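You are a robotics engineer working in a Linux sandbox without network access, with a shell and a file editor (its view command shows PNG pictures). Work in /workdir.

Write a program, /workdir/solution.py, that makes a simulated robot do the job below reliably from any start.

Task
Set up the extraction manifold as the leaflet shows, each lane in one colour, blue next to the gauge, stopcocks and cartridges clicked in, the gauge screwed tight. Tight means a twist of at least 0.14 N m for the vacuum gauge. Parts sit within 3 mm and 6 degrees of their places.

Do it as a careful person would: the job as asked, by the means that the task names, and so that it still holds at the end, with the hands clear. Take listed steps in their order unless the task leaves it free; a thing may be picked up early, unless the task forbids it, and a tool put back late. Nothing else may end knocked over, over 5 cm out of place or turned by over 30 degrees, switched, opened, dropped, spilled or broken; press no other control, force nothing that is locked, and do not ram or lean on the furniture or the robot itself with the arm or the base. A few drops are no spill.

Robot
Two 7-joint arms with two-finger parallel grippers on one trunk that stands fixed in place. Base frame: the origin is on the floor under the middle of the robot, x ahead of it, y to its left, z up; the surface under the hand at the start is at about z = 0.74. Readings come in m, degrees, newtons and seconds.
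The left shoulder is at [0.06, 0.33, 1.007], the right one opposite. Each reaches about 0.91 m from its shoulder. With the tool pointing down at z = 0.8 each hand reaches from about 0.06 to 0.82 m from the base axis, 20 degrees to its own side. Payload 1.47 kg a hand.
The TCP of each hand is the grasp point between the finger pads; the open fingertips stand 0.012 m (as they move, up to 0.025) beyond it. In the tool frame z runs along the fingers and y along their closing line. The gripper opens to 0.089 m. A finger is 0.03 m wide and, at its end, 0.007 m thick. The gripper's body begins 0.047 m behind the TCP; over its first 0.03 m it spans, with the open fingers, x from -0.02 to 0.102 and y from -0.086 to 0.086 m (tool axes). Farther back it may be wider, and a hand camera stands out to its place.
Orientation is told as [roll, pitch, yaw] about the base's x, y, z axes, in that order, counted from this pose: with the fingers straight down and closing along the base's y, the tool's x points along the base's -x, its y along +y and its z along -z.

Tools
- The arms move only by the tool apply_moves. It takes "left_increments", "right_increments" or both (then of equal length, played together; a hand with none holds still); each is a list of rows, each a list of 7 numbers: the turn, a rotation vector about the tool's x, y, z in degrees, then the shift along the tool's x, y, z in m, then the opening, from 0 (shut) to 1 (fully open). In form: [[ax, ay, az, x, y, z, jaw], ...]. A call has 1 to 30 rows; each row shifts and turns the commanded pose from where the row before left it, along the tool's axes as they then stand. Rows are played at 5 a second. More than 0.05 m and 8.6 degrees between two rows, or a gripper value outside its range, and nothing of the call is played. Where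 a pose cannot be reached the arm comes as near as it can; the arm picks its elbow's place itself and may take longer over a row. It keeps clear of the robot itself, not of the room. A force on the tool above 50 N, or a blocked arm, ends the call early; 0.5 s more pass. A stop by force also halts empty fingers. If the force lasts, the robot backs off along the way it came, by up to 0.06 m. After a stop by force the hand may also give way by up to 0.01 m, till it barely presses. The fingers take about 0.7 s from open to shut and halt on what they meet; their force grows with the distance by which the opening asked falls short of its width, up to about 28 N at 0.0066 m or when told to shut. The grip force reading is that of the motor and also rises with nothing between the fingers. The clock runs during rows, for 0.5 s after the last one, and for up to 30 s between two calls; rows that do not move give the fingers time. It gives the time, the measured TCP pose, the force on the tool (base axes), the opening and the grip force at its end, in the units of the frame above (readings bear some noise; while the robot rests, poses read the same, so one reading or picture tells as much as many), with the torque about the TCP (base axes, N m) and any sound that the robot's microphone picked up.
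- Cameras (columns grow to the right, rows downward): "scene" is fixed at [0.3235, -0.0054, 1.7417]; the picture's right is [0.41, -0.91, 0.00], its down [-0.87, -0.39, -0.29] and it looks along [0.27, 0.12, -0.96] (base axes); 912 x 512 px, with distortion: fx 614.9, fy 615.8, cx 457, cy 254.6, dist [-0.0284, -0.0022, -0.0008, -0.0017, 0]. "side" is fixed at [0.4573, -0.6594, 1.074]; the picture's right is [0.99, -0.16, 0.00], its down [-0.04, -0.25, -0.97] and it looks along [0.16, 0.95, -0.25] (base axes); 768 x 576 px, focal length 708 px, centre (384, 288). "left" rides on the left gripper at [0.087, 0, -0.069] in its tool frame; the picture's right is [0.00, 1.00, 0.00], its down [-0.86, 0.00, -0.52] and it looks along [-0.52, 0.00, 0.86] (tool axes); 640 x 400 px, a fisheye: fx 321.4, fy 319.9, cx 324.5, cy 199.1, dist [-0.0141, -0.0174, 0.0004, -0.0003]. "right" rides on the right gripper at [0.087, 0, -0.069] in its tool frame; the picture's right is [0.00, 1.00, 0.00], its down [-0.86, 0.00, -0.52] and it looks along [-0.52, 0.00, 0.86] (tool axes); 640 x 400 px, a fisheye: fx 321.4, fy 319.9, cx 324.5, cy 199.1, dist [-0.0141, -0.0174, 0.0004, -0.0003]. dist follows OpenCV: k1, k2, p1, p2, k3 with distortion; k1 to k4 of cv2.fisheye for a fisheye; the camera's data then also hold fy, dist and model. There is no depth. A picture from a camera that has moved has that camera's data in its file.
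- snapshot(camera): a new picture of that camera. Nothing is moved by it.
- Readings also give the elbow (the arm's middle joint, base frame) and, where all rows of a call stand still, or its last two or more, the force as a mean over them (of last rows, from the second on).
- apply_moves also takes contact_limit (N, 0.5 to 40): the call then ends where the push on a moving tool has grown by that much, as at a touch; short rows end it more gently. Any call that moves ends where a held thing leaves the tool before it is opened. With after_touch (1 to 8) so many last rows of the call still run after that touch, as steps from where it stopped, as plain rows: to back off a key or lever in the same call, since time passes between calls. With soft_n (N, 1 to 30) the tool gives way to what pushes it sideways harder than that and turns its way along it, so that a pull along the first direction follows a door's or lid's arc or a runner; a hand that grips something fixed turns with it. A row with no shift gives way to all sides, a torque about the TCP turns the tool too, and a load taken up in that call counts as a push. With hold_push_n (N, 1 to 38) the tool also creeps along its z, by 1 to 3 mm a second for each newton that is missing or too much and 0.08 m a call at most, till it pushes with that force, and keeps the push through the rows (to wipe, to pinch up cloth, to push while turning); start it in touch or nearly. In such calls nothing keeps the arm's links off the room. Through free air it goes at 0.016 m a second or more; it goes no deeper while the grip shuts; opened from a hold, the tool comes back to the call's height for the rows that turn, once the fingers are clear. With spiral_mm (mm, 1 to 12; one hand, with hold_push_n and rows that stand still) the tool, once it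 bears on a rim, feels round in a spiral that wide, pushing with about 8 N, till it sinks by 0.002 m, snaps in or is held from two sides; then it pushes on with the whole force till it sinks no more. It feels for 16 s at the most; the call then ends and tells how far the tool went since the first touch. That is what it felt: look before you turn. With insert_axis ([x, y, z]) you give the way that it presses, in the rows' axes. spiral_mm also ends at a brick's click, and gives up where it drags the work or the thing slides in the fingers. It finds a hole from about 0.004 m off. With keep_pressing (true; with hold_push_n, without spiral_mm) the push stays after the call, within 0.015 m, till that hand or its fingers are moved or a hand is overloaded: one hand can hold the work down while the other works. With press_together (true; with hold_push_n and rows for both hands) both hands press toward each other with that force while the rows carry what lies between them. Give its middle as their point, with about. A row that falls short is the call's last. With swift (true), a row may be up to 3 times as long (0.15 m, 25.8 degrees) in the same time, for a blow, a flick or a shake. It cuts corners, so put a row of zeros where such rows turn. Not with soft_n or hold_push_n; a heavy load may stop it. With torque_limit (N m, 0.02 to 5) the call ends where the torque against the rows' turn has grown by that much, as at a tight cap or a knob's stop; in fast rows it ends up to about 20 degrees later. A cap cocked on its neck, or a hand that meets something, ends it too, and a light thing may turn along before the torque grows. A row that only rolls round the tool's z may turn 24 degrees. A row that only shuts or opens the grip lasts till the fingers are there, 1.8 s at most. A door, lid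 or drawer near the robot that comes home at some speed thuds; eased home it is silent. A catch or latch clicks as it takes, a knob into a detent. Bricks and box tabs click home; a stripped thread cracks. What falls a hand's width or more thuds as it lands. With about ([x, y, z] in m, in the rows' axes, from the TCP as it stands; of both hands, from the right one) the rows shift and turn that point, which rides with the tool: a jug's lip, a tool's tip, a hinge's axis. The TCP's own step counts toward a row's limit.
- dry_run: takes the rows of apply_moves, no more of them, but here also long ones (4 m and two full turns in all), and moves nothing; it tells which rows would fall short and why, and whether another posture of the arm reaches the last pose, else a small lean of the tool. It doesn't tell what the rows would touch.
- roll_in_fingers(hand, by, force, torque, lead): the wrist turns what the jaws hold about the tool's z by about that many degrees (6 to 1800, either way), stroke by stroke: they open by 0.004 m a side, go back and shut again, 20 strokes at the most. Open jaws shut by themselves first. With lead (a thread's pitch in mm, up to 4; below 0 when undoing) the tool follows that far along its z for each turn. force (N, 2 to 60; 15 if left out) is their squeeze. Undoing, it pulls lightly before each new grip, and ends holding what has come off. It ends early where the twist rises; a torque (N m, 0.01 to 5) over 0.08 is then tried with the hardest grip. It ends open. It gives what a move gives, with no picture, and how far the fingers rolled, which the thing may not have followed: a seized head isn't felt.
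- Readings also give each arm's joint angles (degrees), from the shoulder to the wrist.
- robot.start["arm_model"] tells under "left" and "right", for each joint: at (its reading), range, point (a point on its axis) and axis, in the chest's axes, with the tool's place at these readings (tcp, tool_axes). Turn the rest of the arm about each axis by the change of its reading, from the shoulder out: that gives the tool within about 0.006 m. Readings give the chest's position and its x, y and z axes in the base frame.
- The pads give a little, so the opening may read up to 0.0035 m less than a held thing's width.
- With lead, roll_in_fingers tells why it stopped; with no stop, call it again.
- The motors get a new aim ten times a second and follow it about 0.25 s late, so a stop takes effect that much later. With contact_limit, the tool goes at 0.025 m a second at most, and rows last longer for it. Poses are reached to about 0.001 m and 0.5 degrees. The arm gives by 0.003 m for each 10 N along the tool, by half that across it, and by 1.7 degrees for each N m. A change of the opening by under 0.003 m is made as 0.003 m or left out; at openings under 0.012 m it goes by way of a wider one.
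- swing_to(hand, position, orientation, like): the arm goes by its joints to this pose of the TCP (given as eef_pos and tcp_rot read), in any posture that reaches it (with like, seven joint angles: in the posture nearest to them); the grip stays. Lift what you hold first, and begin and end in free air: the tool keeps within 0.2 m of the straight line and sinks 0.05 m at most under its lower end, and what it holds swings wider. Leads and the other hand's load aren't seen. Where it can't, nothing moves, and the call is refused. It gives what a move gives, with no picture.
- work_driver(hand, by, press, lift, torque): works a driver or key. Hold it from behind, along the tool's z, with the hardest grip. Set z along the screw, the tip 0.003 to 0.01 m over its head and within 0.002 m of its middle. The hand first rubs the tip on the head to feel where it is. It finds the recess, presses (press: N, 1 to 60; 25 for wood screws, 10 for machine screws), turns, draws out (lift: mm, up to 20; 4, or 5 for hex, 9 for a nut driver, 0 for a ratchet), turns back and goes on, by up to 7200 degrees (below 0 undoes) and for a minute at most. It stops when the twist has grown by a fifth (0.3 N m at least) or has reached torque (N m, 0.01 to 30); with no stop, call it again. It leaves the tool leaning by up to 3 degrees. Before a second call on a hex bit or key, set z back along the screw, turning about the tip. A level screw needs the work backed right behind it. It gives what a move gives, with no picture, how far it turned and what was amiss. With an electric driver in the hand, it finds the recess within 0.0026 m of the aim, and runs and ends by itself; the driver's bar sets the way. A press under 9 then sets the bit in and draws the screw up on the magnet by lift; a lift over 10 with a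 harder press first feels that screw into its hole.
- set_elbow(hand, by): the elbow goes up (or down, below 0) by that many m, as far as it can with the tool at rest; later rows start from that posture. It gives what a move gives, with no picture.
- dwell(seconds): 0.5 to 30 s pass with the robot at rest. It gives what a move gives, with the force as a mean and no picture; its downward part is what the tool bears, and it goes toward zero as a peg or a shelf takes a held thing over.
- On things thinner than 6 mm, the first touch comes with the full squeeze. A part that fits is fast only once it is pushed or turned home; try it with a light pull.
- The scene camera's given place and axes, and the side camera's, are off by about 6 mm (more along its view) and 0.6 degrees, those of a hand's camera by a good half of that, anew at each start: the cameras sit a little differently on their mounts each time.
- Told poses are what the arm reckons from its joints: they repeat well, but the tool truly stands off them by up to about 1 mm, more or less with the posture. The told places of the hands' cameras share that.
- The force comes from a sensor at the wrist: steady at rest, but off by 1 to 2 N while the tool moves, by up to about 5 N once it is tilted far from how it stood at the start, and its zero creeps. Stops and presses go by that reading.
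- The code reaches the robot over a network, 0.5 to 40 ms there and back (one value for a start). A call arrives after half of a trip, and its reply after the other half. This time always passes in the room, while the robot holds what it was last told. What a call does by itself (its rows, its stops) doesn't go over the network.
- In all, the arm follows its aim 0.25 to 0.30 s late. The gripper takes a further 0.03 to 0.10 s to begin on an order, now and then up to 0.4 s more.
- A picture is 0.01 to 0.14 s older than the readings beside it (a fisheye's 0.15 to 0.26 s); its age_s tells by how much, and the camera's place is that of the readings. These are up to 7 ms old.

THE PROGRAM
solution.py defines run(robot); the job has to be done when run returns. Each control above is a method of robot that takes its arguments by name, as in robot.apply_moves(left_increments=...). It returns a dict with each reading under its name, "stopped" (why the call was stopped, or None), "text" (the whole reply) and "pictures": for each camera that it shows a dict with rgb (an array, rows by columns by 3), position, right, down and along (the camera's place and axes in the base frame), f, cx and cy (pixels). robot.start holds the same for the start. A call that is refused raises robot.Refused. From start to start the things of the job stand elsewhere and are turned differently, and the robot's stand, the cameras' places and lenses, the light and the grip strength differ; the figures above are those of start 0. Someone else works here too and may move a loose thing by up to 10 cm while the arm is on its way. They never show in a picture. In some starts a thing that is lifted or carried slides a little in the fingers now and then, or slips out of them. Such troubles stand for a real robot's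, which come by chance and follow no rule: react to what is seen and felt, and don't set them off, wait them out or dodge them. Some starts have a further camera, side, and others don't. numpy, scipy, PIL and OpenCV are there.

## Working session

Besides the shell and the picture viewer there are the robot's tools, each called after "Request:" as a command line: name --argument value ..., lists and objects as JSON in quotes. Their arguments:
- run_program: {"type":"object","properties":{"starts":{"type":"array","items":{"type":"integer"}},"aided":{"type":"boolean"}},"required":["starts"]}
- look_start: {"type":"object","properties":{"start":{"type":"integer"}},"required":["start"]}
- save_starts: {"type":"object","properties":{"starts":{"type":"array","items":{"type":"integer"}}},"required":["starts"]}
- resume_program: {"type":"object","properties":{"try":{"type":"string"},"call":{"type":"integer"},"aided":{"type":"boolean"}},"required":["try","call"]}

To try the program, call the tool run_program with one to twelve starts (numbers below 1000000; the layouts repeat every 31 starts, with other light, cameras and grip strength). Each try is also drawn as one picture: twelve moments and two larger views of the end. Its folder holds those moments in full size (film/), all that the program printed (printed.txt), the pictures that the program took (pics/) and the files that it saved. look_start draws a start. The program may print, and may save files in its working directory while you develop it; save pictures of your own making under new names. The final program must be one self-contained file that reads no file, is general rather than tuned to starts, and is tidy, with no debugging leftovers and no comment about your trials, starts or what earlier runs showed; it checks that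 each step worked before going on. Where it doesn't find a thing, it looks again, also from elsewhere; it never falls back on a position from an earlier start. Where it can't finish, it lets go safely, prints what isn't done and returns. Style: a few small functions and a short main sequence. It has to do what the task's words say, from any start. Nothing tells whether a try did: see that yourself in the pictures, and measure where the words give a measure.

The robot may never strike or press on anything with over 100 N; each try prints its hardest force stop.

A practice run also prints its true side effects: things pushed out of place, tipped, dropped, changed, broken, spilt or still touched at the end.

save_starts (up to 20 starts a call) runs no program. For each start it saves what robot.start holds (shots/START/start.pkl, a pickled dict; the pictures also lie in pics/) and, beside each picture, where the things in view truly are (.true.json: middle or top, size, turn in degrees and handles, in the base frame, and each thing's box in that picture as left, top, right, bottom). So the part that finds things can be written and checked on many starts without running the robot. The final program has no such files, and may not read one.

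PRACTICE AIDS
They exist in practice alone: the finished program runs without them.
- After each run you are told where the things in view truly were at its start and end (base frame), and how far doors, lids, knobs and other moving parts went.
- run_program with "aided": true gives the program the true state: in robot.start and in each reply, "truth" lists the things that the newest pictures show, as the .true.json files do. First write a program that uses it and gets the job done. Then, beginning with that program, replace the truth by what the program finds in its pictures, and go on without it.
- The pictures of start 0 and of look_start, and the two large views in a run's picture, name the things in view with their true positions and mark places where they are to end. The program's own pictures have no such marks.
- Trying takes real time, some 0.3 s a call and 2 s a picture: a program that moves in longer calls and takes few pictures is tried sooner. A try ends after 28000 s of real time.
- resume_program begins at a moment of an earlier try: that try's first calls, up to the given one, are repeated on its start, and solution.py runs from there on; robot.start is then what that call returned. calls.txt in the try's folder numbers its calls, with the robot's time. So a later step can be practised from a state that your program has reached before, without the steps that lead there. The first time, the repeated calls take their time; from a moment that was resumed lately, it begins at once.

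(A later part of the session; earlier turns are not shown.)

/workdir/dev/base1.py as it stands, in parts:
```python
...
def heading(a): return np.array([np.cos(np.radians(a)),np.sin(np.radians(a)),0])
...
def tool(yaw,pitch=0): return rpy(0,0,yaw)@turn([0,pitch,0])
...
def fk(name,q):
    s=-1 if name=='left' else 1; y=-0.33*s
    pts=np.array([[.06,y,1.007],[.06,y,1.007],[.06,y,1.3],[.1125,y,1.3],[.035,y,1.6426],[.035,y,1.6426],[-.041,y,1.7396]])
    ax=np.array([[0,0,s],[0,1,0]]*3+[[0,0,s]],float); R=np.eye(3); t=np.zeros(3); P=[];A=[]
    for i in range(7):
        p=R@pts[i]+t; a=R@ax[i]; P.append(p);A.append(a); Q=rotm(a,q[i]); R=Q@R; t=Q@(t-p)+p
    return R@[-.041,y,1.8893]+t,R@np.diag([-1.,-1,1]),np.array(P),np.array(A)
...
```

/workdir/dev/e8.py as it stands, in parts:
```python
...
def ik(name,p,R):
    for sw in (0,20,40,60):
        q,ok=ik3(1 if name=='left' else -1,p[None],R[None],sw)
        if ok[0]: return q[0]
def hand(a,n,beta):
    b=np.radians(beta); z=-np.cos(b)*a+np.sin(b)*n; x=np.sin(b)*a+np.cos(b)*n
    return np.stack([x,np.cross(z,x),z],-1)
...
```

View /workdir/view/a.png

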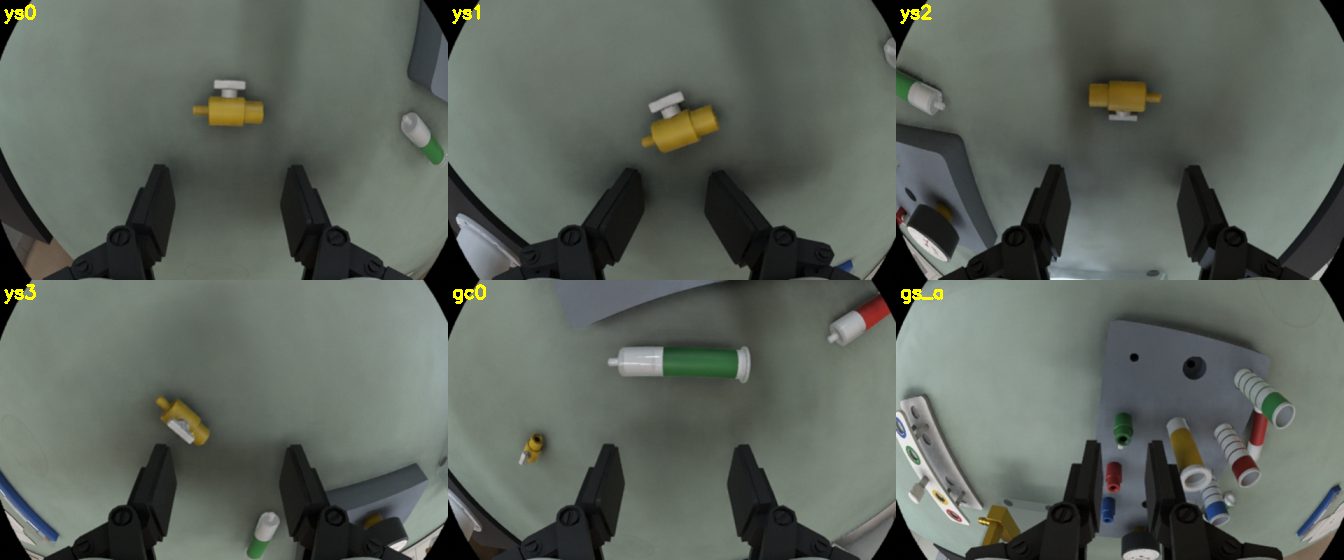

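```bash
cd /workdir && grep -n '^None' runs/010_start28/printed.txt | sed -n 6,9p | cut -c1-150; python3 - <<'EOF'
import sys; sys.path.insert(0,'dev')
exec(open('dev/base1.py').read()+open('dev/e8.py').read())
np.set_printoptions(precision=3,suppress=True,linewidth=170)
def path(a,b):
    q0=ik('right',*a); q1=ik('right',*b); print(q0.round(0),q1.round(0))
    for t in np.linspace(0,1,7): print(fk('right',np.radians(q0+(q1-q0)*t))[0],end=' ')
    print()
path((np.array([0.71,-0.108,0.855]),tool(-92)),(np.array([0.40,-0.27,0.86]),tool(-92)))
path((np.array([0.40,-0.321,0.772]),tool(-90)),(np.array([0.355,-0.276,0.772]),tool(-180)))
path((np.array([0.54,-0.297,0.995]),tool(154)),(np.array([0.49,-0.082,1.0]),hand(UP,heading(90),90)))
EOF
```

```text
9:None r clock 34.4 [0.5 0.1 0.1] [0.5 0.1 0.1] dq [-1. -0.  1.  0. -1. -0.  1.] 
12:None r clock 44.3 [-0.1  0.2 -0.2] [-0.1  0.2 -0.2] dq [ 5.  2. -4. -0. -3.  1.  3.] 
18:None r clock 70.3 [ 0.1 -0.5  0. ] [ 0.1 -0.5  0. ] dq [-0.  0.  0. -0.  0.  0. -0.] 
20:None r clock 75.7 [ 0.2  0.6 -0.6] [ 0.2  0.6 -0.6] dq [-0.  0.  0. -1. -0.  1.  0.] 
[ 19.  52.   0.  59.   0.  70. -69.] [-117.   23.  126.  150.  -26.   47.  -58.]
[ 0.71  -0.108  0.855] [ 0.679 -0.177  0.83 ] [ 0.64  -0.208  0.852] [ 0.594 -0.223  0.893] [ 0.539 -0.234  0.92 ] [ 0.475 -0.246  0.91 ] [ 0.4  -0.27  0.86] 
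[  2.   0.   0. 156.   0.  24. -88.] [-100.   20.  102.  161.  -42.   30.   40.]
[ 0.4   -0.321  0.772] [ 0.374 -0.322  0.748] [ 0.35  -0.315  0.732] [ 0.335 -0.302  0.726] [ 0.33  -0.288  0.73 ] [ 0.338 -0.278  0.746] [ 0.355 -0.276  0.772] 
[  4.   1.   0. 111.   0.  68.  30.] [   0.   12.    0.  130.   90.   90. -142.]
[ 0.54  -0.297  0.995] [ 0.505 -0.25   0.961] [ 0.477 -0.201  0.945] [ 0.46  -0.154  0.945] [ 0.456 -0.116  0.958] [ 0.467 -0.091  0.978] [ 0.49  -0.082  1.   ] 
```

```bash
cd /workdir && ls -la . src dev && cat src/a_models.py src/b_vision.py
```

```text
.:
total 48
drwxr-xr-x  9 agent agent  4096 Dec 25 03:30 .
drwxr-xr-x 22 root  root   4096 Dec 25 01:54 ..
drwxr-xr-x  2 agent agent  4096 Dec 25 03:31 dev
drwxr-xr-x  2 agent agent  4096 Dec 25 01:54 pics
drwxr-xr-x 16 agent agent  4096 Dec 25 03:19 runs
drwxr-xr-x 33 agent agent  4096 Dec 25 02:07 shots
-rw-r--r--  1 agent agent 11199 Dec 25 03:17 solution.py
drwxr-xr-x  2 agent agent  4096 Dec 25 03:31 src
drwxr-xr-x  3 agent agent  4096 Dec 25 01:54 start0
drwxr-xr-x  2 agent agent  4096 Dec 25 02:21 view

dev:
total 152
drwxr-xr-x 2 agent agent 4096 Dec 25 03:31 .
drwxr-xr-x 9 agent agent 4096 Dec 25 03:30 ..
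-rw-r--r-- 1 agent agent 1886 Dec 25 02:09 base0.py
-rw-r--r-- 1 agent agent 5397 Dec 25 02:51 base1.py
-rw-r--r-- 1 agent agent 2122 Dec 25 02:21 cal0.py
-rw-r--r-- 1 agent agent  176 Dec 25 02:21 cal_left0.npy
-rw-r--r-- 1 agent agent  176 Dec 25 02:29 cal_right0.npy
-rw-r--r-- 1 agent agent 1726 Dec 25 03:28 colstat.py
-rw-r--r-- 1 agent agent 1285 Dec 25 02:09 e1.py
-rw-r--r-- 1 agent agent 2127 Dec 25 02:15 e2.py
-rw-r--r-- 1 agent agent 1732 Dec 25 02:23 e3.py
-rw-r--r-- 1 agent agent 2321 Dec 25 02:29 e4.py
-rw-r--r-- 1 agent agent 1197 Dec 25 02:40 e5.py
-rw-r--r-- 1 agent agent 1097 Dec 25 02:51 e6.py
-rw-r--r-- 1 agent agent 3182 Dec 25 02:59 e7.py
-rw-r--r-- 1 agent agent 5802 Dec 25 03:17 e8.py
-rw-r--r-- 1 agent agent  959 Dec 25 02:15 geo.py
-rw-r--r-- 1 agent agent 2364 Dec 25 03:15 ik2.py
-rw-r--r-- 1 agent agent 1564 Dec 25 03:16 ik3.py
-rw-r--r-- 1 agent agent 1112 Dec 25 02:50 k1.py
-rw-r--r-- 1 agent agent 1400 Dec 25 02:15 kin.py
-rw-r--r-- 1 agent agent 2130 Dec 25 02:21 m1.py
-rw-r--r-- 1 agent agent 1592 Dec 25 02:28 m2.py
-rw-r--r-- 1 agent agent  640 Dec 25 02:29 m3.py
-rw-r--r-- 1 agent agent 1595 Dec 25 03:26 meas.py
-rw-r--r-- 1 agent agent  681 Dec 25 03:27 meas2.py
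-rw-r--r-- 1 agent agent 1175 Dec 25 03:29 meas3.py
-rw-r--r-- 1 agent agent  621 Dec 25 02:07 mont.py
-rw-r--r-- 1 agent agent 1094 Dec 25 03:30 mounts008.pkl
-rw-r--r-- 1 agent agent  553 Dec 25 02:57 show.py
-rw-r--r-- 1 agent agent 1270 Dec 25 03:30 t1.py
-rw-r--r-- 1 agent agent 1322 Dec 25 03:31 t2.py
-rw-r--r-- 1 agent agent 1258 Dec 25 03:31 t3.py
-rw-r--r-- 1 agent agent  748 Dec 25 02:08 tab.py
-rw-r--r-- 1 agent agent 1270 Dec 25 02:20 v1.py
-rw-r--r-- 1 agent agent 1104 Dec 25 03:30 vt.py

src:
total 20
drwxr-xr-x 2 agent agent 4096 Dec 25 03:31 .
drwxr-xr-x 9 agent agent 4096 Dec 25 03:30 ..
-rw-r--r-- 1 agent agent 3360 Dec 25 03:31 a_models.py
-rw-r--r-- 1 agent agent 7582 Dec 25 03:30 b_vision.py
"""Sets up the extraction manifold: rack, tubes, lid, gauge, stopcocks and cartridges.

Poses are 4 x 4 matrices in the base frame. Things are described as a few convex solids; they are found by
painting those solids as a camera would see them and matching the drawing with the picture.
"""
import itertools

import cv2
import numpy as np
from scipy.optimize import least_squares
from scipy.spatial.transform import Rotation

MM = 0.001
UP = np.array([0.0, 0.0, 1.0])
TABLE = 0.74
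LANES = {'blue': 74, 'green': 35.5, 'yellow': -35.5, 'red': -74}  # mm along the tank, toward the gauge
HUES = {'blue': (219, 0.56), 'green': (123, 0.41), 'yellow': (44, 0.68), 'red': (3, 0.62)}  # hue, saturation


# ---------------------------------------------------------------- geometry

def pose(position=(0, 0, 0), axes=np.eye(3)):
    T = np.eye(4)
    T[:3, :3], T[:3, 3] = axes, position
    return T


def shift(x=0, y=0, z=0):
    """A shift in mm."""
    return pose(np.array([x, y, z]) * MM)


def turn(axis, degrees):
    return pose(axes=Rotation.from_euler(axis, degrees, degrees=True).as_matrix())


def flat(x, y, z, yaw):
    return pose([x, y, z]) @ turn('z', yaw)


def carry(T, points):
    return np.asarray(points) @ T[:3, :3].T + T[:3, 3]


def bearing(v):
    return np.degrees(np.arctan2(v[1], v[0]))


def wrap(degrees):
    return (degrees + 180) % 360 - 180


def apart(A, B):
    """The distance between two poses, seen from above."""
    return np.linalg.norm(A[:2, 3] - B[:2, 3])


# ---------------------------------------------------------------- shapes (mm)

def rod(paint, z0, z1, radius, x=0, y=0):
    a = np.linspace(0, 2 * np.pi, 24, endpoint=False)
    return paint, MM * np.array([[x + radius * np.cos(t), y + radius * np.sin(t), z] for z in (z0, z1) for t in a])


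def box(paint, xs, ys, zs):
    return paint, MM * np.array(list(itertools.product(xs, ys, zs)))


HANDLE = [box('light', (6.4, 10), (-3, 3), (6, 12)), box('light', (10, 13.2), (-1.6, 1.6), (2.5, 15.5))]
BRASS = [box('yellow', (99, 147), (-9, 9), (32, 50)), box('yellow', (119, 126), (9, 34), (38, 44)),
         rod('yellow', 50, 100, 8, 137), rod('yellow', 100, 111, 4, 137)]
FEET = [[rod('dark', 1, 1.5, 6.5, x, y)] for x in (-87, 87) for y in (-30.5, 30.5)]
RINGS = [[rod(c, 39.8, 40, 13.2, x), rod('none', 40, 40.2, 10.2, x)] for c, x in LANES.items()]
PORTS = [[rod(c, 30.5, 38, 7.5, x)] for c, x in LANES.items()]


def shape(kind, colour=None):
    """The solids of a thing. Its z axis points up as it is fitted; x points to the gauge, or a stopcock's handle."""
    return {
        'stopcock': lambda: [rod(colour, -7, 0, 2), rod(colour, 0, 16, 6.5), rod(colour, 16, 24, 5.2)],
        'cartridge': lambda: [rod('light', -6, 0, 2), rod('light', 0, 22.5, 7.5), rod(colour, 22.5, 59.5, 7.5),
                              rod('light', 59.5, 62.5, 7.5), rod('light', 62.5, 64, 9.5)],
        'tube': lambda: [rod('light', 2, 52, 8), rod(colour, 52, 66, 8), rod('light', 66, 68, 8)],
        'gauge': lambda: [rod('dark', 12, 35.8, 21), rod('light', 35.8, 36, 19.5)],
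        'rack': lambda: [box('light', (-91.5, 91.5), (-23, 23), (37, 39))] + sum(RINGS, []),
        'lid': lambda: sum(PORTS, []) + [rod('dark', 36, 56, 11)],
        'tank': lambda: BRASS + sum(FEET, []),
        'tray': lambda: [box('slate', (-122, 122), (-60, 60), (0, 22))],
    }[kind]()


# ---------------------------------------------------------------- seeing

class View:
    """One picture and the pose of its camera (x to the right, y down, z along the view)."""

    def __init__(self, picture, camera):
        self.picture, self.camera, self.layers = picture, camera, {}
        self.rgb = cv2.GaussianBlur(picture['rgb'].astype(np.float32), (0, 0), 0.6)

    @property
    def eye(self):
        return self.camera[:3, 3]

    def pixels(self, points):
        pic, k = self.picture, self.picture['dist']
        x, y, z = np.moveaxis((points - self.eye) @ self.camera[:3, :3], -1, 0)
        if pic['model'] == 'fisheye':
            r = np.hypot(x, y) + 1e-9
            t = np.arctan2(r, z)
            gain = t * np.polyval([*k[3::-1], 1], np.minimum(t, 1.3) ** 2) / r
            u, v = x * gain, y * gain
        else:
            x, y = x / z, y / z
            rr = x * x + y * y
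            gain = np.polyval([k[4], k[1], k[0], 1], rr)
            u = x * gain + 2 * k[2] * x * y + k[3] * (rr + 2 * x * x)
            v = y * gain + 2 * k[3] * x * y + k[2] * (rr + 2 * y * y)
        return np.stack([pic['f'] * u + pic['cx'], pic['fy'] * v + pic['cy']], -1)

    def onto(self, points, z):
        """Where the rays through these points meet the level z."""
        ray = np.asarray(points) - self.eye
        return self.eye + ray * (z - self.eye[2]) / np.minimum(ray[..., 2:], -0.01)

    def layer(self, name):
        """How much each pixel looks like a paint, from 0 to 1; 'tone' is its brightness."""
        if name not in self.layers:
            top = self.rgb.max(-1)
            if name == 'tone':
                layer = np.log(self.rgb.mean(-1) + 8) / 0.3
            elif name == 'slate':
                blue = cv2.GaussianBlur((self.rgb[..., 2] - self.rgb[..., 1]) / (top + 20), (0, 0), 1)
                layer = np.clip((blue - np.median(blue[top > 70]) - 0.05) / 0.07, 0, 1)
            else:
                hue, strength = HUES[name]
                off = np.abs(wrap(cv2.cvtColor(self.rgb, cv2.COLOR_RGB2HSV)[..., 0] - hue))
                saturation = (top - self.rgb.min(-1)) / (top + 20) / strength
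                layer = np.clip((saturation - 0.42) / 0.33, 0, 1) * np.clip(((40 if name == 'green' else 22) - off) / 8, 0, 1)
            self.layers[name] = layer.astype(np.float32)
        return self.layers[name]

    def from_above(self, names, corner, size, z, step):
        """The layers, resampled on the level z: columns run along x and rows along y."""
        x, y = np.meshgrid(corner[0] + step * np.arange(size[0]), corner[1] + step * np.arange(size[1]))
        where = self.pixels(np.stack([x, y, np.full_like(x, z)], -1)).astype(np.float32)
        return [cv2.remap(self.layer(name), where, None, cv2.INTER_LINEAR) for name in names]

    def spots(self, colour, z):
        """The middles of the patches of a colour over the bench, taken to lie on the level z."""
        corner, step = np.array([0.15, -0.55]), 1.5 * MM
        mask = self.from_above([colour], corner, (560, 800), z, step)[0] > 0.3
        _, _, stats, middles = cv2.connectedComponentsWithStats(cv2.dilate(mask.astype(np.uint8), np.ones((3, 3))))
        return [np.array([*(corner + step * m), z]) for m, s in zip(middles[1:], stats[1:]) if 25 < s[4] < 3000]


def edges(image):
    return np.tanh((cv2.GaussianBlur(image, (0, 0), 1) - cv2.GaussianBlur(image, (0, 0), 4)) / 0.15)


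def summit(values):
    """Where a parabola through three values has its top, counted from the middle one."""
    a, b, c = values
    return np.clip(0.5 * (a - c) / min(a - 2 * b + c, -1e-9), -1, 1)


def match(view, solids, T, reach, step, floor=0.0):
    """Slides a drawing of the solids over the picture. Returns how well it fits at best (up to 1) and the pose there."""
    placed = [(paint, np.maximum(carry(T, points), [-9, -9, floor])) for paint, points in solids]
    placed.sort(key=lambda solid: -np.linalg.norm(solid[1].mean(0) - view.eye))
    z = np.mean([points[:, 2].mean() for paint, points in placed])
    outlines = [(paint, view.onto(points, z)[:, :2]) for paint, points in placed]
    extent = np.vstack([outline for _, outline in outlines])
    corner = extent.min(0) - 8 * step
    size = np.minimum(np.ptp(extent, axis=0) / step + 17, 600).astype(int)
    names = {'tone' if paint in ('light', 'dark') else paint for paint, _ in solids} - {'none'}
    pad = int(reach / step) + 1
    patches = view.from_above(names, corner - pad * step, size + 2 * pad, z, step)
    fit, full = 0, 1e-9
    for name, patch in zip(names, patches):
        drawing = np.zeros(size[::-1], np.float32)
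        for paint, outline in outlines:
            value = {'light': 1, 'dark': -1}.get(paint, 0) if name == 'tone' else int(paint == name)
            cv2.fillConvexPoly(drawing, cv2.convexHull(np.int32((outline - corner) / step * 16)), value, cv2.LINE_8, 4)
        drawing, weight = edges(drawing), 0.4 if name == 'tone' else 1
        fit = fit + weight * cv2.matchTemplate(edges(patch), drawing, cv2.TM_CCORR)
        full += weight * np.sum(drawing ** 2)
    row, col = np.add(np.unravel_index(fit[1:-1, 1:-1].argmax(), (2 * pad - 1,) * 2), 1)
    slide = np.array([col + summit(fit[row, col - 1:col + 2]), row + summit(fit[row - 1:row + 2, col])]) - pad
    return fit[row, col] / full, pose([*slide * step, 0]) @ T


def best(matches):
    return max(matches, key=lambda m: m[0], default=(0, None))


def swivel(view, solids, T, degrees, step, floor=0.0):
    """Improves a pose by turning it about the vertical, in steps that are halved from the given one."""
    found = match(view, solids, T, 5 * step, step, floor)
    for angle in (degrees, degrees / 2, degrees / 4, degrees / 8):
        middle = pose(carry(found[1], np.vstack([points for _, points in solids]).mean(0)))
        tries = [middle @ turn('z', a) @ np.linalg.inv(middle) @ found[1] for a in (-angle, angle)]
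        found = best([found] + [match(view, solids, T, 3 * step, step, floor) for T in tries])
    return found


def sightings(view, marks, T, reach):
    """For each mark that is clearly seen: its middle on the thing, and its ray in the camera's frame."""
    seen = []
    for mark in marks:
        score, found = match(view, mark, match(view, mark, T, reach, 0.7 * MM)[1], 1.5 * MM, 0.35 * MM)
        if score > (0.25 if mark[0][0] == 'dark' else 0.5):
            middle = np.mean([points.mean(0) for _, points in mark], 0)
            ray = carry(np.linalg.inv(view.camera), carry(found, middle))
            seen.append((view, middle, ray / np.linalg.norm(ray)))
    return seen


def adjust(seen, T, height_doubt=0.5 * MM, mount_doubt=1e-4):
    """Fits a level thing's pose, and a correction of the camera's mount, to sightings of its marks.

    Returns both, and how many sightings agree with them."""
    def unpack(x):
        return (pose(x[:3] * MM) @ T @ turn('z', x[3]),
                pose(x[4:7] * MM, Rotation.from_rotvec(x[7:], degrees=True).as_matrix()))

    def misses(x):
        thing, mount = unpack(x)
        points = [carry(np.linalg.inv(view.camera @ mount), carry(thing, middle)) for view, middle, _ in seen]
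        return np.array([p / np.linalg.norm(p) - ray for p, (_, _, ray) in zip(points, seen)]) / 0.002

    doubts = np.array([30, 30, height_doubt / MM, 10, *np.multiply([3, 3, 5, 0.4, 0.4, 0.4], mount_doubt)])
    x = least_squares(lambda x: np.r_[misses(x * doubts).ravel(), x], np.zeros(10), loss='soft_l1').x * doubts
    return (*unpack(x), int(np.sum(np.linalg.norm(misses(x), axis=-1) < 4)) if seen else 0)
```

```bash
cd /workdir && cat dev/vt.py dev/base1.py dev/ik2.py dev/ik3.py dev/tab.py dev/show.py
```

```text
import pickle,glob,sys,time
sys.path.insert(0,'dev')
from mont import mont
for f in sorted(glob.glob('/workdir/src/[a-y]_*.py')): exec(compile(open(f).read(),f,'exec'))
np.set_printoptions(precision=2,suppress=True,linewidth=170)
NOM=pose([0.087,0,-0.069],np.array([[0,1,0],[-0.8557,0,-0.5175],[-0.5175,0,0.8557]]).T)
def told(pic): return View(pic,pose(pic['position'],np.array([pic['right'],pic['down'],pic['along']]).T))
def snap(run,t,mount=np.eye(4)):
    d=pickle.load(open(glob.glob(f'/workdir/runs/{run}/snap_{t}.pkl')[0],'rb')); cam,pic=list(d['pictures'].items())[0]
    v=View(pic,pose(d['p'],d['R'])@NOM@mount) if cam in('left','right') else told(pic)
    v.truth={x['name']:x for x in d.get('truth',[])}; v.tool=pose(d['p'],d['R']); return v
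def draw(v,things,scale=1):
    im=cv2.resize(v.picture['rgb'][...,::-1],None,fx=scale,fy=scale,interpolation=cv2.INTER_CUBIC)
    for solids,T in things:
        for p,pts in solids:
            uv=(v.pixels(carry(T,pts))+0.5)*scale-0.5
            cv2.polylines(im,[cv2.convexHull(np.int32(uv*16))],True,(255,0,255),1,cv2.LINE_AA,4)
    return im
import numpy as np, cv2, pickle, time
from scipy.spatial.transform import Rotation as Rot
R0 = np.diag([-1.0, 1.0, -1.0]); UP=np.array([0,0,1.0])
def rpy(r, p, y): return Rot.from_euler('xyz', [r, p, y], degrees=True).as_matrix() @ R0
def unit(v): v=np.asarray(v,float); return v/np.linalg.norm(v)
def heading(a): return np.array([np.cos(np.radians(a)),np.sin(np.radians(a)),0])
def turn(w): return Rot.from_rotvec(w,degrees=True).as_matrix()
def wrap(a): return (a+180)%360-180
def tool(yaw,pitch=0): return rpy(0,0,yaw)@turn([0,pitch,0])
def tip(w): return np.interp(w,[0,.013,.027,.044,.067,.089],[.0247,.0254,.0256,.024,.020,.0128])
class Arm:
    def __init__(s, robot, name):
        s.robot, s.name = robot, name; s.last = robot.start
        if name+'_eef_pos' not in s.last: s.last=robot.dwell(seconds=0.5)
        s.gap = s.get('grip_width'); s.aim=(s.p,s.R); s.sign=-1 if name=='right' else 1
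    def get(s,k): return s.last[s.name+'_'+k]
    @property
    def p(s): return np.array(s.get('eef_pos'))
    @property
    def R(s): return rpy(*s.get('tcp_rot'))
    def say(s,tag):
        print(tag,s.name[0],'p',s.get('eef_pos'),'r',s.get('tcp_rot'),'F',s.get('ft_force'),'T',s.get('torque'),'w',s.get('grip_width'),'t',s.last['clock'],[l for l in s.last['text'].split('\n') if not l.startswith(('left','right','chest','clock'))])
    def play(s, rows, **kw):
        for i in range(0,len(rows),30):
            p,R=s.aim
            chunk=[[float(x) for x in r]+[float(min(1,s.gap/0.089))] for r in rows[i:i+30]]
            s.last = s.robot.apply_moves(**{s.name+'_increments': chunk}, **kw)
            for r in chunk: p=p+R@r[3:6]; R=R@turn(r[:3])
            s.aim=(p,R)
            if s.last['stopped'] or 'hold_push_n' in kw: s.aim=(s.p,s.R)
            if s.last['stopped']: return False
        return True
    def line(s,p0,Ra,p,R,step,extra=0):
        rel=Ra.T@R; z=rel[:,2]; ax=np.cross([0,0,1],z); n=np.linalg.norm(ax)
        sw=ax/n*np.degrees(np.arctan2(n,z[2])) if n>1e-9 else np.zeros(3)
        tw=Rot.from_matrix(turn(-sw)@rel).as_rotvec(degrees=True)[2]
        if extra:
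            q7=s.get('joint angles')[6]-s.sign*tw
            if abs(q7)>180: tw-=np.sign(tw)*360
        N=max(1,int(np.ceil(max(np.linalg.norm(p-p0)/step,np.hypot(tw,np.linalg.norm(sw))/8))))
        rows=[]; Rc=Ra
        for i in range(1,N+1):
            Rn=Ra@turn(sw*i/N)@turn([0,0,tw*i/N])
            rows.append([*Rot.from_matrix(Rc.T@Rn).as_rotvec(degrees=True),*(Rc.T@(p-p0)/N)]); Rc=Rn
        return rows
    def move(s,p,R=None,step=0.04,still=1,**kw):
        p=np.asarray(p,float); R=s.aim[1] if R is None else R
        ok=s.play(s.line(*s.aim,p,R,step,1)+[[0]*6]*still,**kw)
        if ok and np.linalg.norm(s.p-p)>0.003: print('SHORT',s.name,(s.p-p).round(4),s.get('joint angles'))
        return ok
    def shift(s,d,**kw): return s.move(s.aim[0]+d,**kw)
    def over(s,p,R,z):
        s.move([*s.aim[0][:2],max(z,s.aim[0][2])],still=0); s.move([p[0],p[1],max(z,p[2])],R,still=0); s.move(p)
    def grip(s,gap):
        s.gap=gap; s.play([[0]*6]*3); return s.get('grip_width')
    def snap(s, tag, cam=None):
        r = s.robot.snapshot(camera=cam or s.name); r['p']=s.p; r['R']=s.R; r['w']=s.get('grip_width')
        pickle.dump(r, open(f'snap_{tag}.pkl','wb'))
        return r
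def truth(robot,*names):
    r=robot.snapshot(camera='scene'); T={t['name']:t for t in r['truth']}
    for n in names:
        t=T.get(n); print('TRUE',n,t and (t['centre'],t['yaw'],t['tilt']))
    return T
def rotm(a,t):
    K=np.array([[0,-a[2],a[1]],[a[2],0,-a[0]],[-a[1],a[0],0]]); return np.eye(3)+np.sin(t)*K+(1-np.cos(t))*K@K
def fk(name,q):
    s=-1 if name=='left' else 1; y=-0.33*s
    pts=np.array([[.06,y,1.007],[.06,y,1.007],[.06,y,1.3],[.1125,y,1.3],[.035,y,1.6426],[.035,y,1.6426],[-.041,y,1.7396]])
    ax=np.array([[0,0,s],[0,1,0]]*3+[[0,0,s]],float); R=np.eye(3); t=np.zeros(3); P=[];A=[]
    for i in range(7):
        p=R@pts[i]+t; a=R@ax[i]; P.append(p);A.append(a); Q=rotm(a,q[i]); R=Q@R; t=Q@(t-p)+p
    return R@[-.041,y,1.8893]+t,R@np.diag([-1.,-1,1]),np.array(P),np.array(A)
def ik(name,p,R):
    s=-1 if name=='left' else 1; m=[0,1,3,4,5,6]; az=np.arctan2(p[1]+0.33*s,p[0]-0.06)
    q=np.radians([s*np.degrees(az),25,0,100,0,55-np.degrees(np.arcsin(np.clip(R[:,2]@heading(np.degrees(az)),-1,1)))*1.2,0])
    Q=fk(name,q)[1]; q[6]=s*np.arctan2(Q[:,1]@R[:,0]-Q[:,0]@R[:,1],Q[:,0]@R[:,0]+Q[:,1]@R[:,1])
    for _ in range(100):
        x,Q,P,A=fk(name,q); e=np.r_[p-x,0.3*Rot.from_matrix(R@Q.T).as_rotvec()]
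        if np.linalg.norm(e)<2e-4: return wrap(np.degrees(q))
        J=np.vstack([np.cross(A,x-P).T,0.3*A.T])[:,m]
        dq=J.T@np.linalg.solve(J@J.T+1e-4*np.eye(6),e); q[m]+=dq*min(1,0.3/np.abs(dq).max())
def swing(s,p,R,tag=None):
    p=np.array(p,float); q=ik(s.name,p,R)
    if q is None or abs(q[6])>174: print('noik',tag); return False
    t=s.last['clock']
    try: s.last=s.robot.swing_to(hand=s.name,position=p.tolist(),orientation=Rot.from_matrix(R@R0).as_euler('xyz',degrees=True).tolist(),like=q.tolist())
    except s.robot.Refused as e: print('refused',tag,e); return False
    s.aim=(p,R); e0=s.p-p; t1=s.last['clock']
    if tag: s.play([[0]*6]); s.snap(tag)
    print(tag,s.name[0],'clock %.1f'%t1,(e0*1000).round(1),((s.p-p)*1000).round(1),'dq',(s.get('joint angles')-q).round(0),s.last['stopped'] or '')
    return True
Arm.swing=swing
import numpy as np
from scipy.spatial.transform import Rotation as Rot
UP=np.array([0,0,1.0])
def heading(a):
    a=np.radians(a); return np.stack([np.cos(a),np.sin(a),0*a],-1)
def wrap(a): return (a+180)%360-180
def euler(axes,*angles): return Rot.from_euler(axes,np.stack(np.broadcast_arrays(*angles),-1),degrees=True).as_matrix()
def ik(side,p,R,branch):
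    """side +1 left, -1 right"""
    v=p-0.2467*R[:,:,2]-[0.06,0.33*side,1.007]; w=v
    for _ in range(15):
        az=np.degrees(np.arctan2(w[:,1],w[:,0])); r=np.hypot(w[:,0],w[:,1])
        bend=np.arccos(np.clip((r*r+w[:,2]**2-0.2977**2-0.3513**2)/(2*0.2977*0.3513),-1,1))
        q2=np.degrees(np.arctan2(r,w[:,2])-np.arctan2(0.3513*np.sin(bend),0.2977+0.3513*np.cos(bend)))-10.16
        q4=np.degrees(bend)+22.91
        F=euler('ZY',az,q2+q4)
        e=F[:,:,2]-R[:,:,2]*np.sum(F[:,:,2]*R[:,:,2],-1)[:,None]
        new=v-branch*0.076*e/(np.linalg.norm(e,axis=-1)[:,None]+1e-9); err=np.linalg.norm(new-w,axis=-1); w=0.3*w+0.7*new
    M=F.transpose(0,2,1)@R*[-1,-1,1]
    q5=np.degrees(np.arctan2(branch*M[:,1,2],branch*M[:,0,2])); q6=branch*np.degrees(np.arccos(np.clip(M[:,2,2],-1,1))); q7=np.degrees(np.arctan2(branch*M[:,2,1],-branch*M[:,2,0]))
    q=np.stack([-side*az,q2,0*az,q4,-side*q5,q6,-side*q7],-1)
    ok=(err<0.001)&(q4>40)&(q4<170)&(np.abs(q5)<168)&(q6>-88)&(np.abs(q6)>12)&(q6<150)&(np.abs(q7)<168)
    return q,ok,w+[0.06,0.33*side,1.007]
def hand(a,n,beta):
    b=np.radians(beta); z=-np.cos(b)*a+np.sin(b)*n; x=np.sin(b)*a+np.cos(b)*n
    return np.stack([x,np.cross(z,x),z],-1)
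if __name__=='__main__':
    import sys; sys.path.insert(0,'dev'); import base1
    np.set_printoptions(precision=3,suppress=True,linewidth=160)
    rng=np.random.default_rng(0)
    for name,side in (('left',1),('right',-1)):
        q=rng.uniform([-60,0,0,50,-120,20,-160],[60,60,0,140,120,100,160],(5,7)); q[3:,5]*=-0.8
        for qq in q:
            p,R=base1.fk(name,np.radians(qq))[:2]; o=ik(side,p[None],R[None],np.sign(qq[5])); print(np.abs(o[0][0]-qq).max().round(2),o[1],end=' ')
    print()
    for P in ((0.46,0.12),(0.40,0.0),(0.36,0.10),(0.5,0.2)):
      for az in (0,20,45,70,90,110):
        R=hand(UP,heading(az),90)[None]; p=np.array([[*P,0.872]])-0.019*R[:,:,2]
        print(P,az,*['| %s %s w%s'%(o[1][0],o[0][0].round(0),o[2][0].round(2)) for o in (ik(-1,p,R,1),ik(-1,p,R,-1))])
import numpy as np
from scipy.spatial.transform import Rotation as Rot
from ik2 import UP,heading,wrap,euler,hand
def zyz(M):
    return np.degrees([np.arctan2(M[:,1,2],M[:,0,2]),np.arccos(np.clip(M[:,2,2],-1,1)),np.arctan2(M[:,2,1],-M[:,2,0])])
def ik(side,p,R,swivel=0):
    z=R[:,:,2]; v=p-0.2467*z-[0.06,0.33*side,1.007]; w=v
    for _ in range(15):
        d=np.linalg.norm(w,axis=-1)
        bend=np.arccos(np.clip((d*d-0.2977**2-0.3513**2)/(2*0.2977*0.3513),-1,1))
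        q2=np.degrees(np.arccos(w[:,2]/d)-np.arctan2(0.3513*np.sin(bend),0.2977+0.3513*np.cos(bend)))-10.16
        q4=np.degrees(bend)+22.91
        U=Rot.from_rotvec(-side*swivel*w/d[:,None],degrees=True).as_matrix()@euler('ZY',np.degrees(np.arctan2(w[:,1],w[:,0])),q2)
        F=U@euler('ZY',0,q4)
        e=F[:,:,2]-z*np.sum(F[:,:,2]*z,-1)[:,None]
        new=v-0.076*e/(np.linalg.norm(e,axis=-1)[:,None]+1e-9); err=np.linalg.norm(new-w,axis=-1); w=0.3*w+0.7*new
    q=np.stack([*zyz(U),q4,*zyz(F.transpose(0,2,1)@R*[-1,-1,1])],-1)*([-side,1]*3+[-side])
    ok=(err<0.001)&(q4>40)&(np.abs(q).max(-1)<165)&(q[:,5]>15)
    return q,ok,w+[0.06,0.33*side,1.007],U@[0.0525,0,0.293]+[0.06,0.33*side,1.007]
if __name__=='__main__':
    np.set_printoptions(precision=3,suppress=True,linewidth=190)
    for P in ((0.46,0.12),(0.42,0.0)):
      for az in (0,20,45,70,90,110):
        R=hand(UP,heading(az),90)[None]; p=np.array([[*P,0.872]])-0.019*R[:,:,2]
        print(P,az,*['| %d %s w%s e%s'%(o[1][0],o[0][0].round(0),o[2][0].round(2),o[3][0].round(2)) for o in (ik(-1,p,R,30),ik(-1,p,R,60))])
import json,glob,pickle
def truth(s):
    T={}
    for f in glob.glob(f'/workdir/shots/{s}/pics/*.true.json'):
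        for t in json.load(open(f))['things']: T[t['name']]=t
    return T
if __name__=='__main__':
  for s in range(31):
    T=truth(s)
    d=pickle.load(open(f'shots/{s}/start.pkl','rb'))
    def f(n):
        t=T.get(n)
        return '%.3f %.3f %.3f y%4d'%(*t['centre'],t['yaw']) if t else 'none'
    print(s,'tank',f('manifold tank'),'| rack',f('tube rack'),'| lid',f('manifold lid'),'| gauge',f('vacuum gauge'), len(T), 'side' in d['pictures'], d['chest position'])
    print('     ', '; '.join('%s %s %.3f %.3f %.3f y%d t%d'%(n.split()[0][0],n.split()[1][:4],*t['centre'],t['yaw'],t['tilt']) for n,t in T.items() if t['tilt']>3))
import sys,pickle,glob; sys.path.insert(0,'dev')
from mont import *
def show(run,tags,cols=3,scale=0.9):
    d=(glob.glob(f'runs/{run}')+glob.glob(f'runs/{run}_*'))[0]; ims=[]
    for t in tags:
        im=list(pickle.load(open(f'{d}/snap_{t}.pkl','rb'))['pictures'].values())[0]['rgb'][...,::-1]
        if im.shape[0]>400: im=im[60:460,100:740]
        ims.append(im.copy())
    mont(ims,cols,'view/a.png',scale,tags)
if __name__=='__main__': show(sys.argv[1],sys.argv[2].split(','),*(int(a) if i==0 else float(a) for i,a in enumerate(sys.argv[3:])))
```

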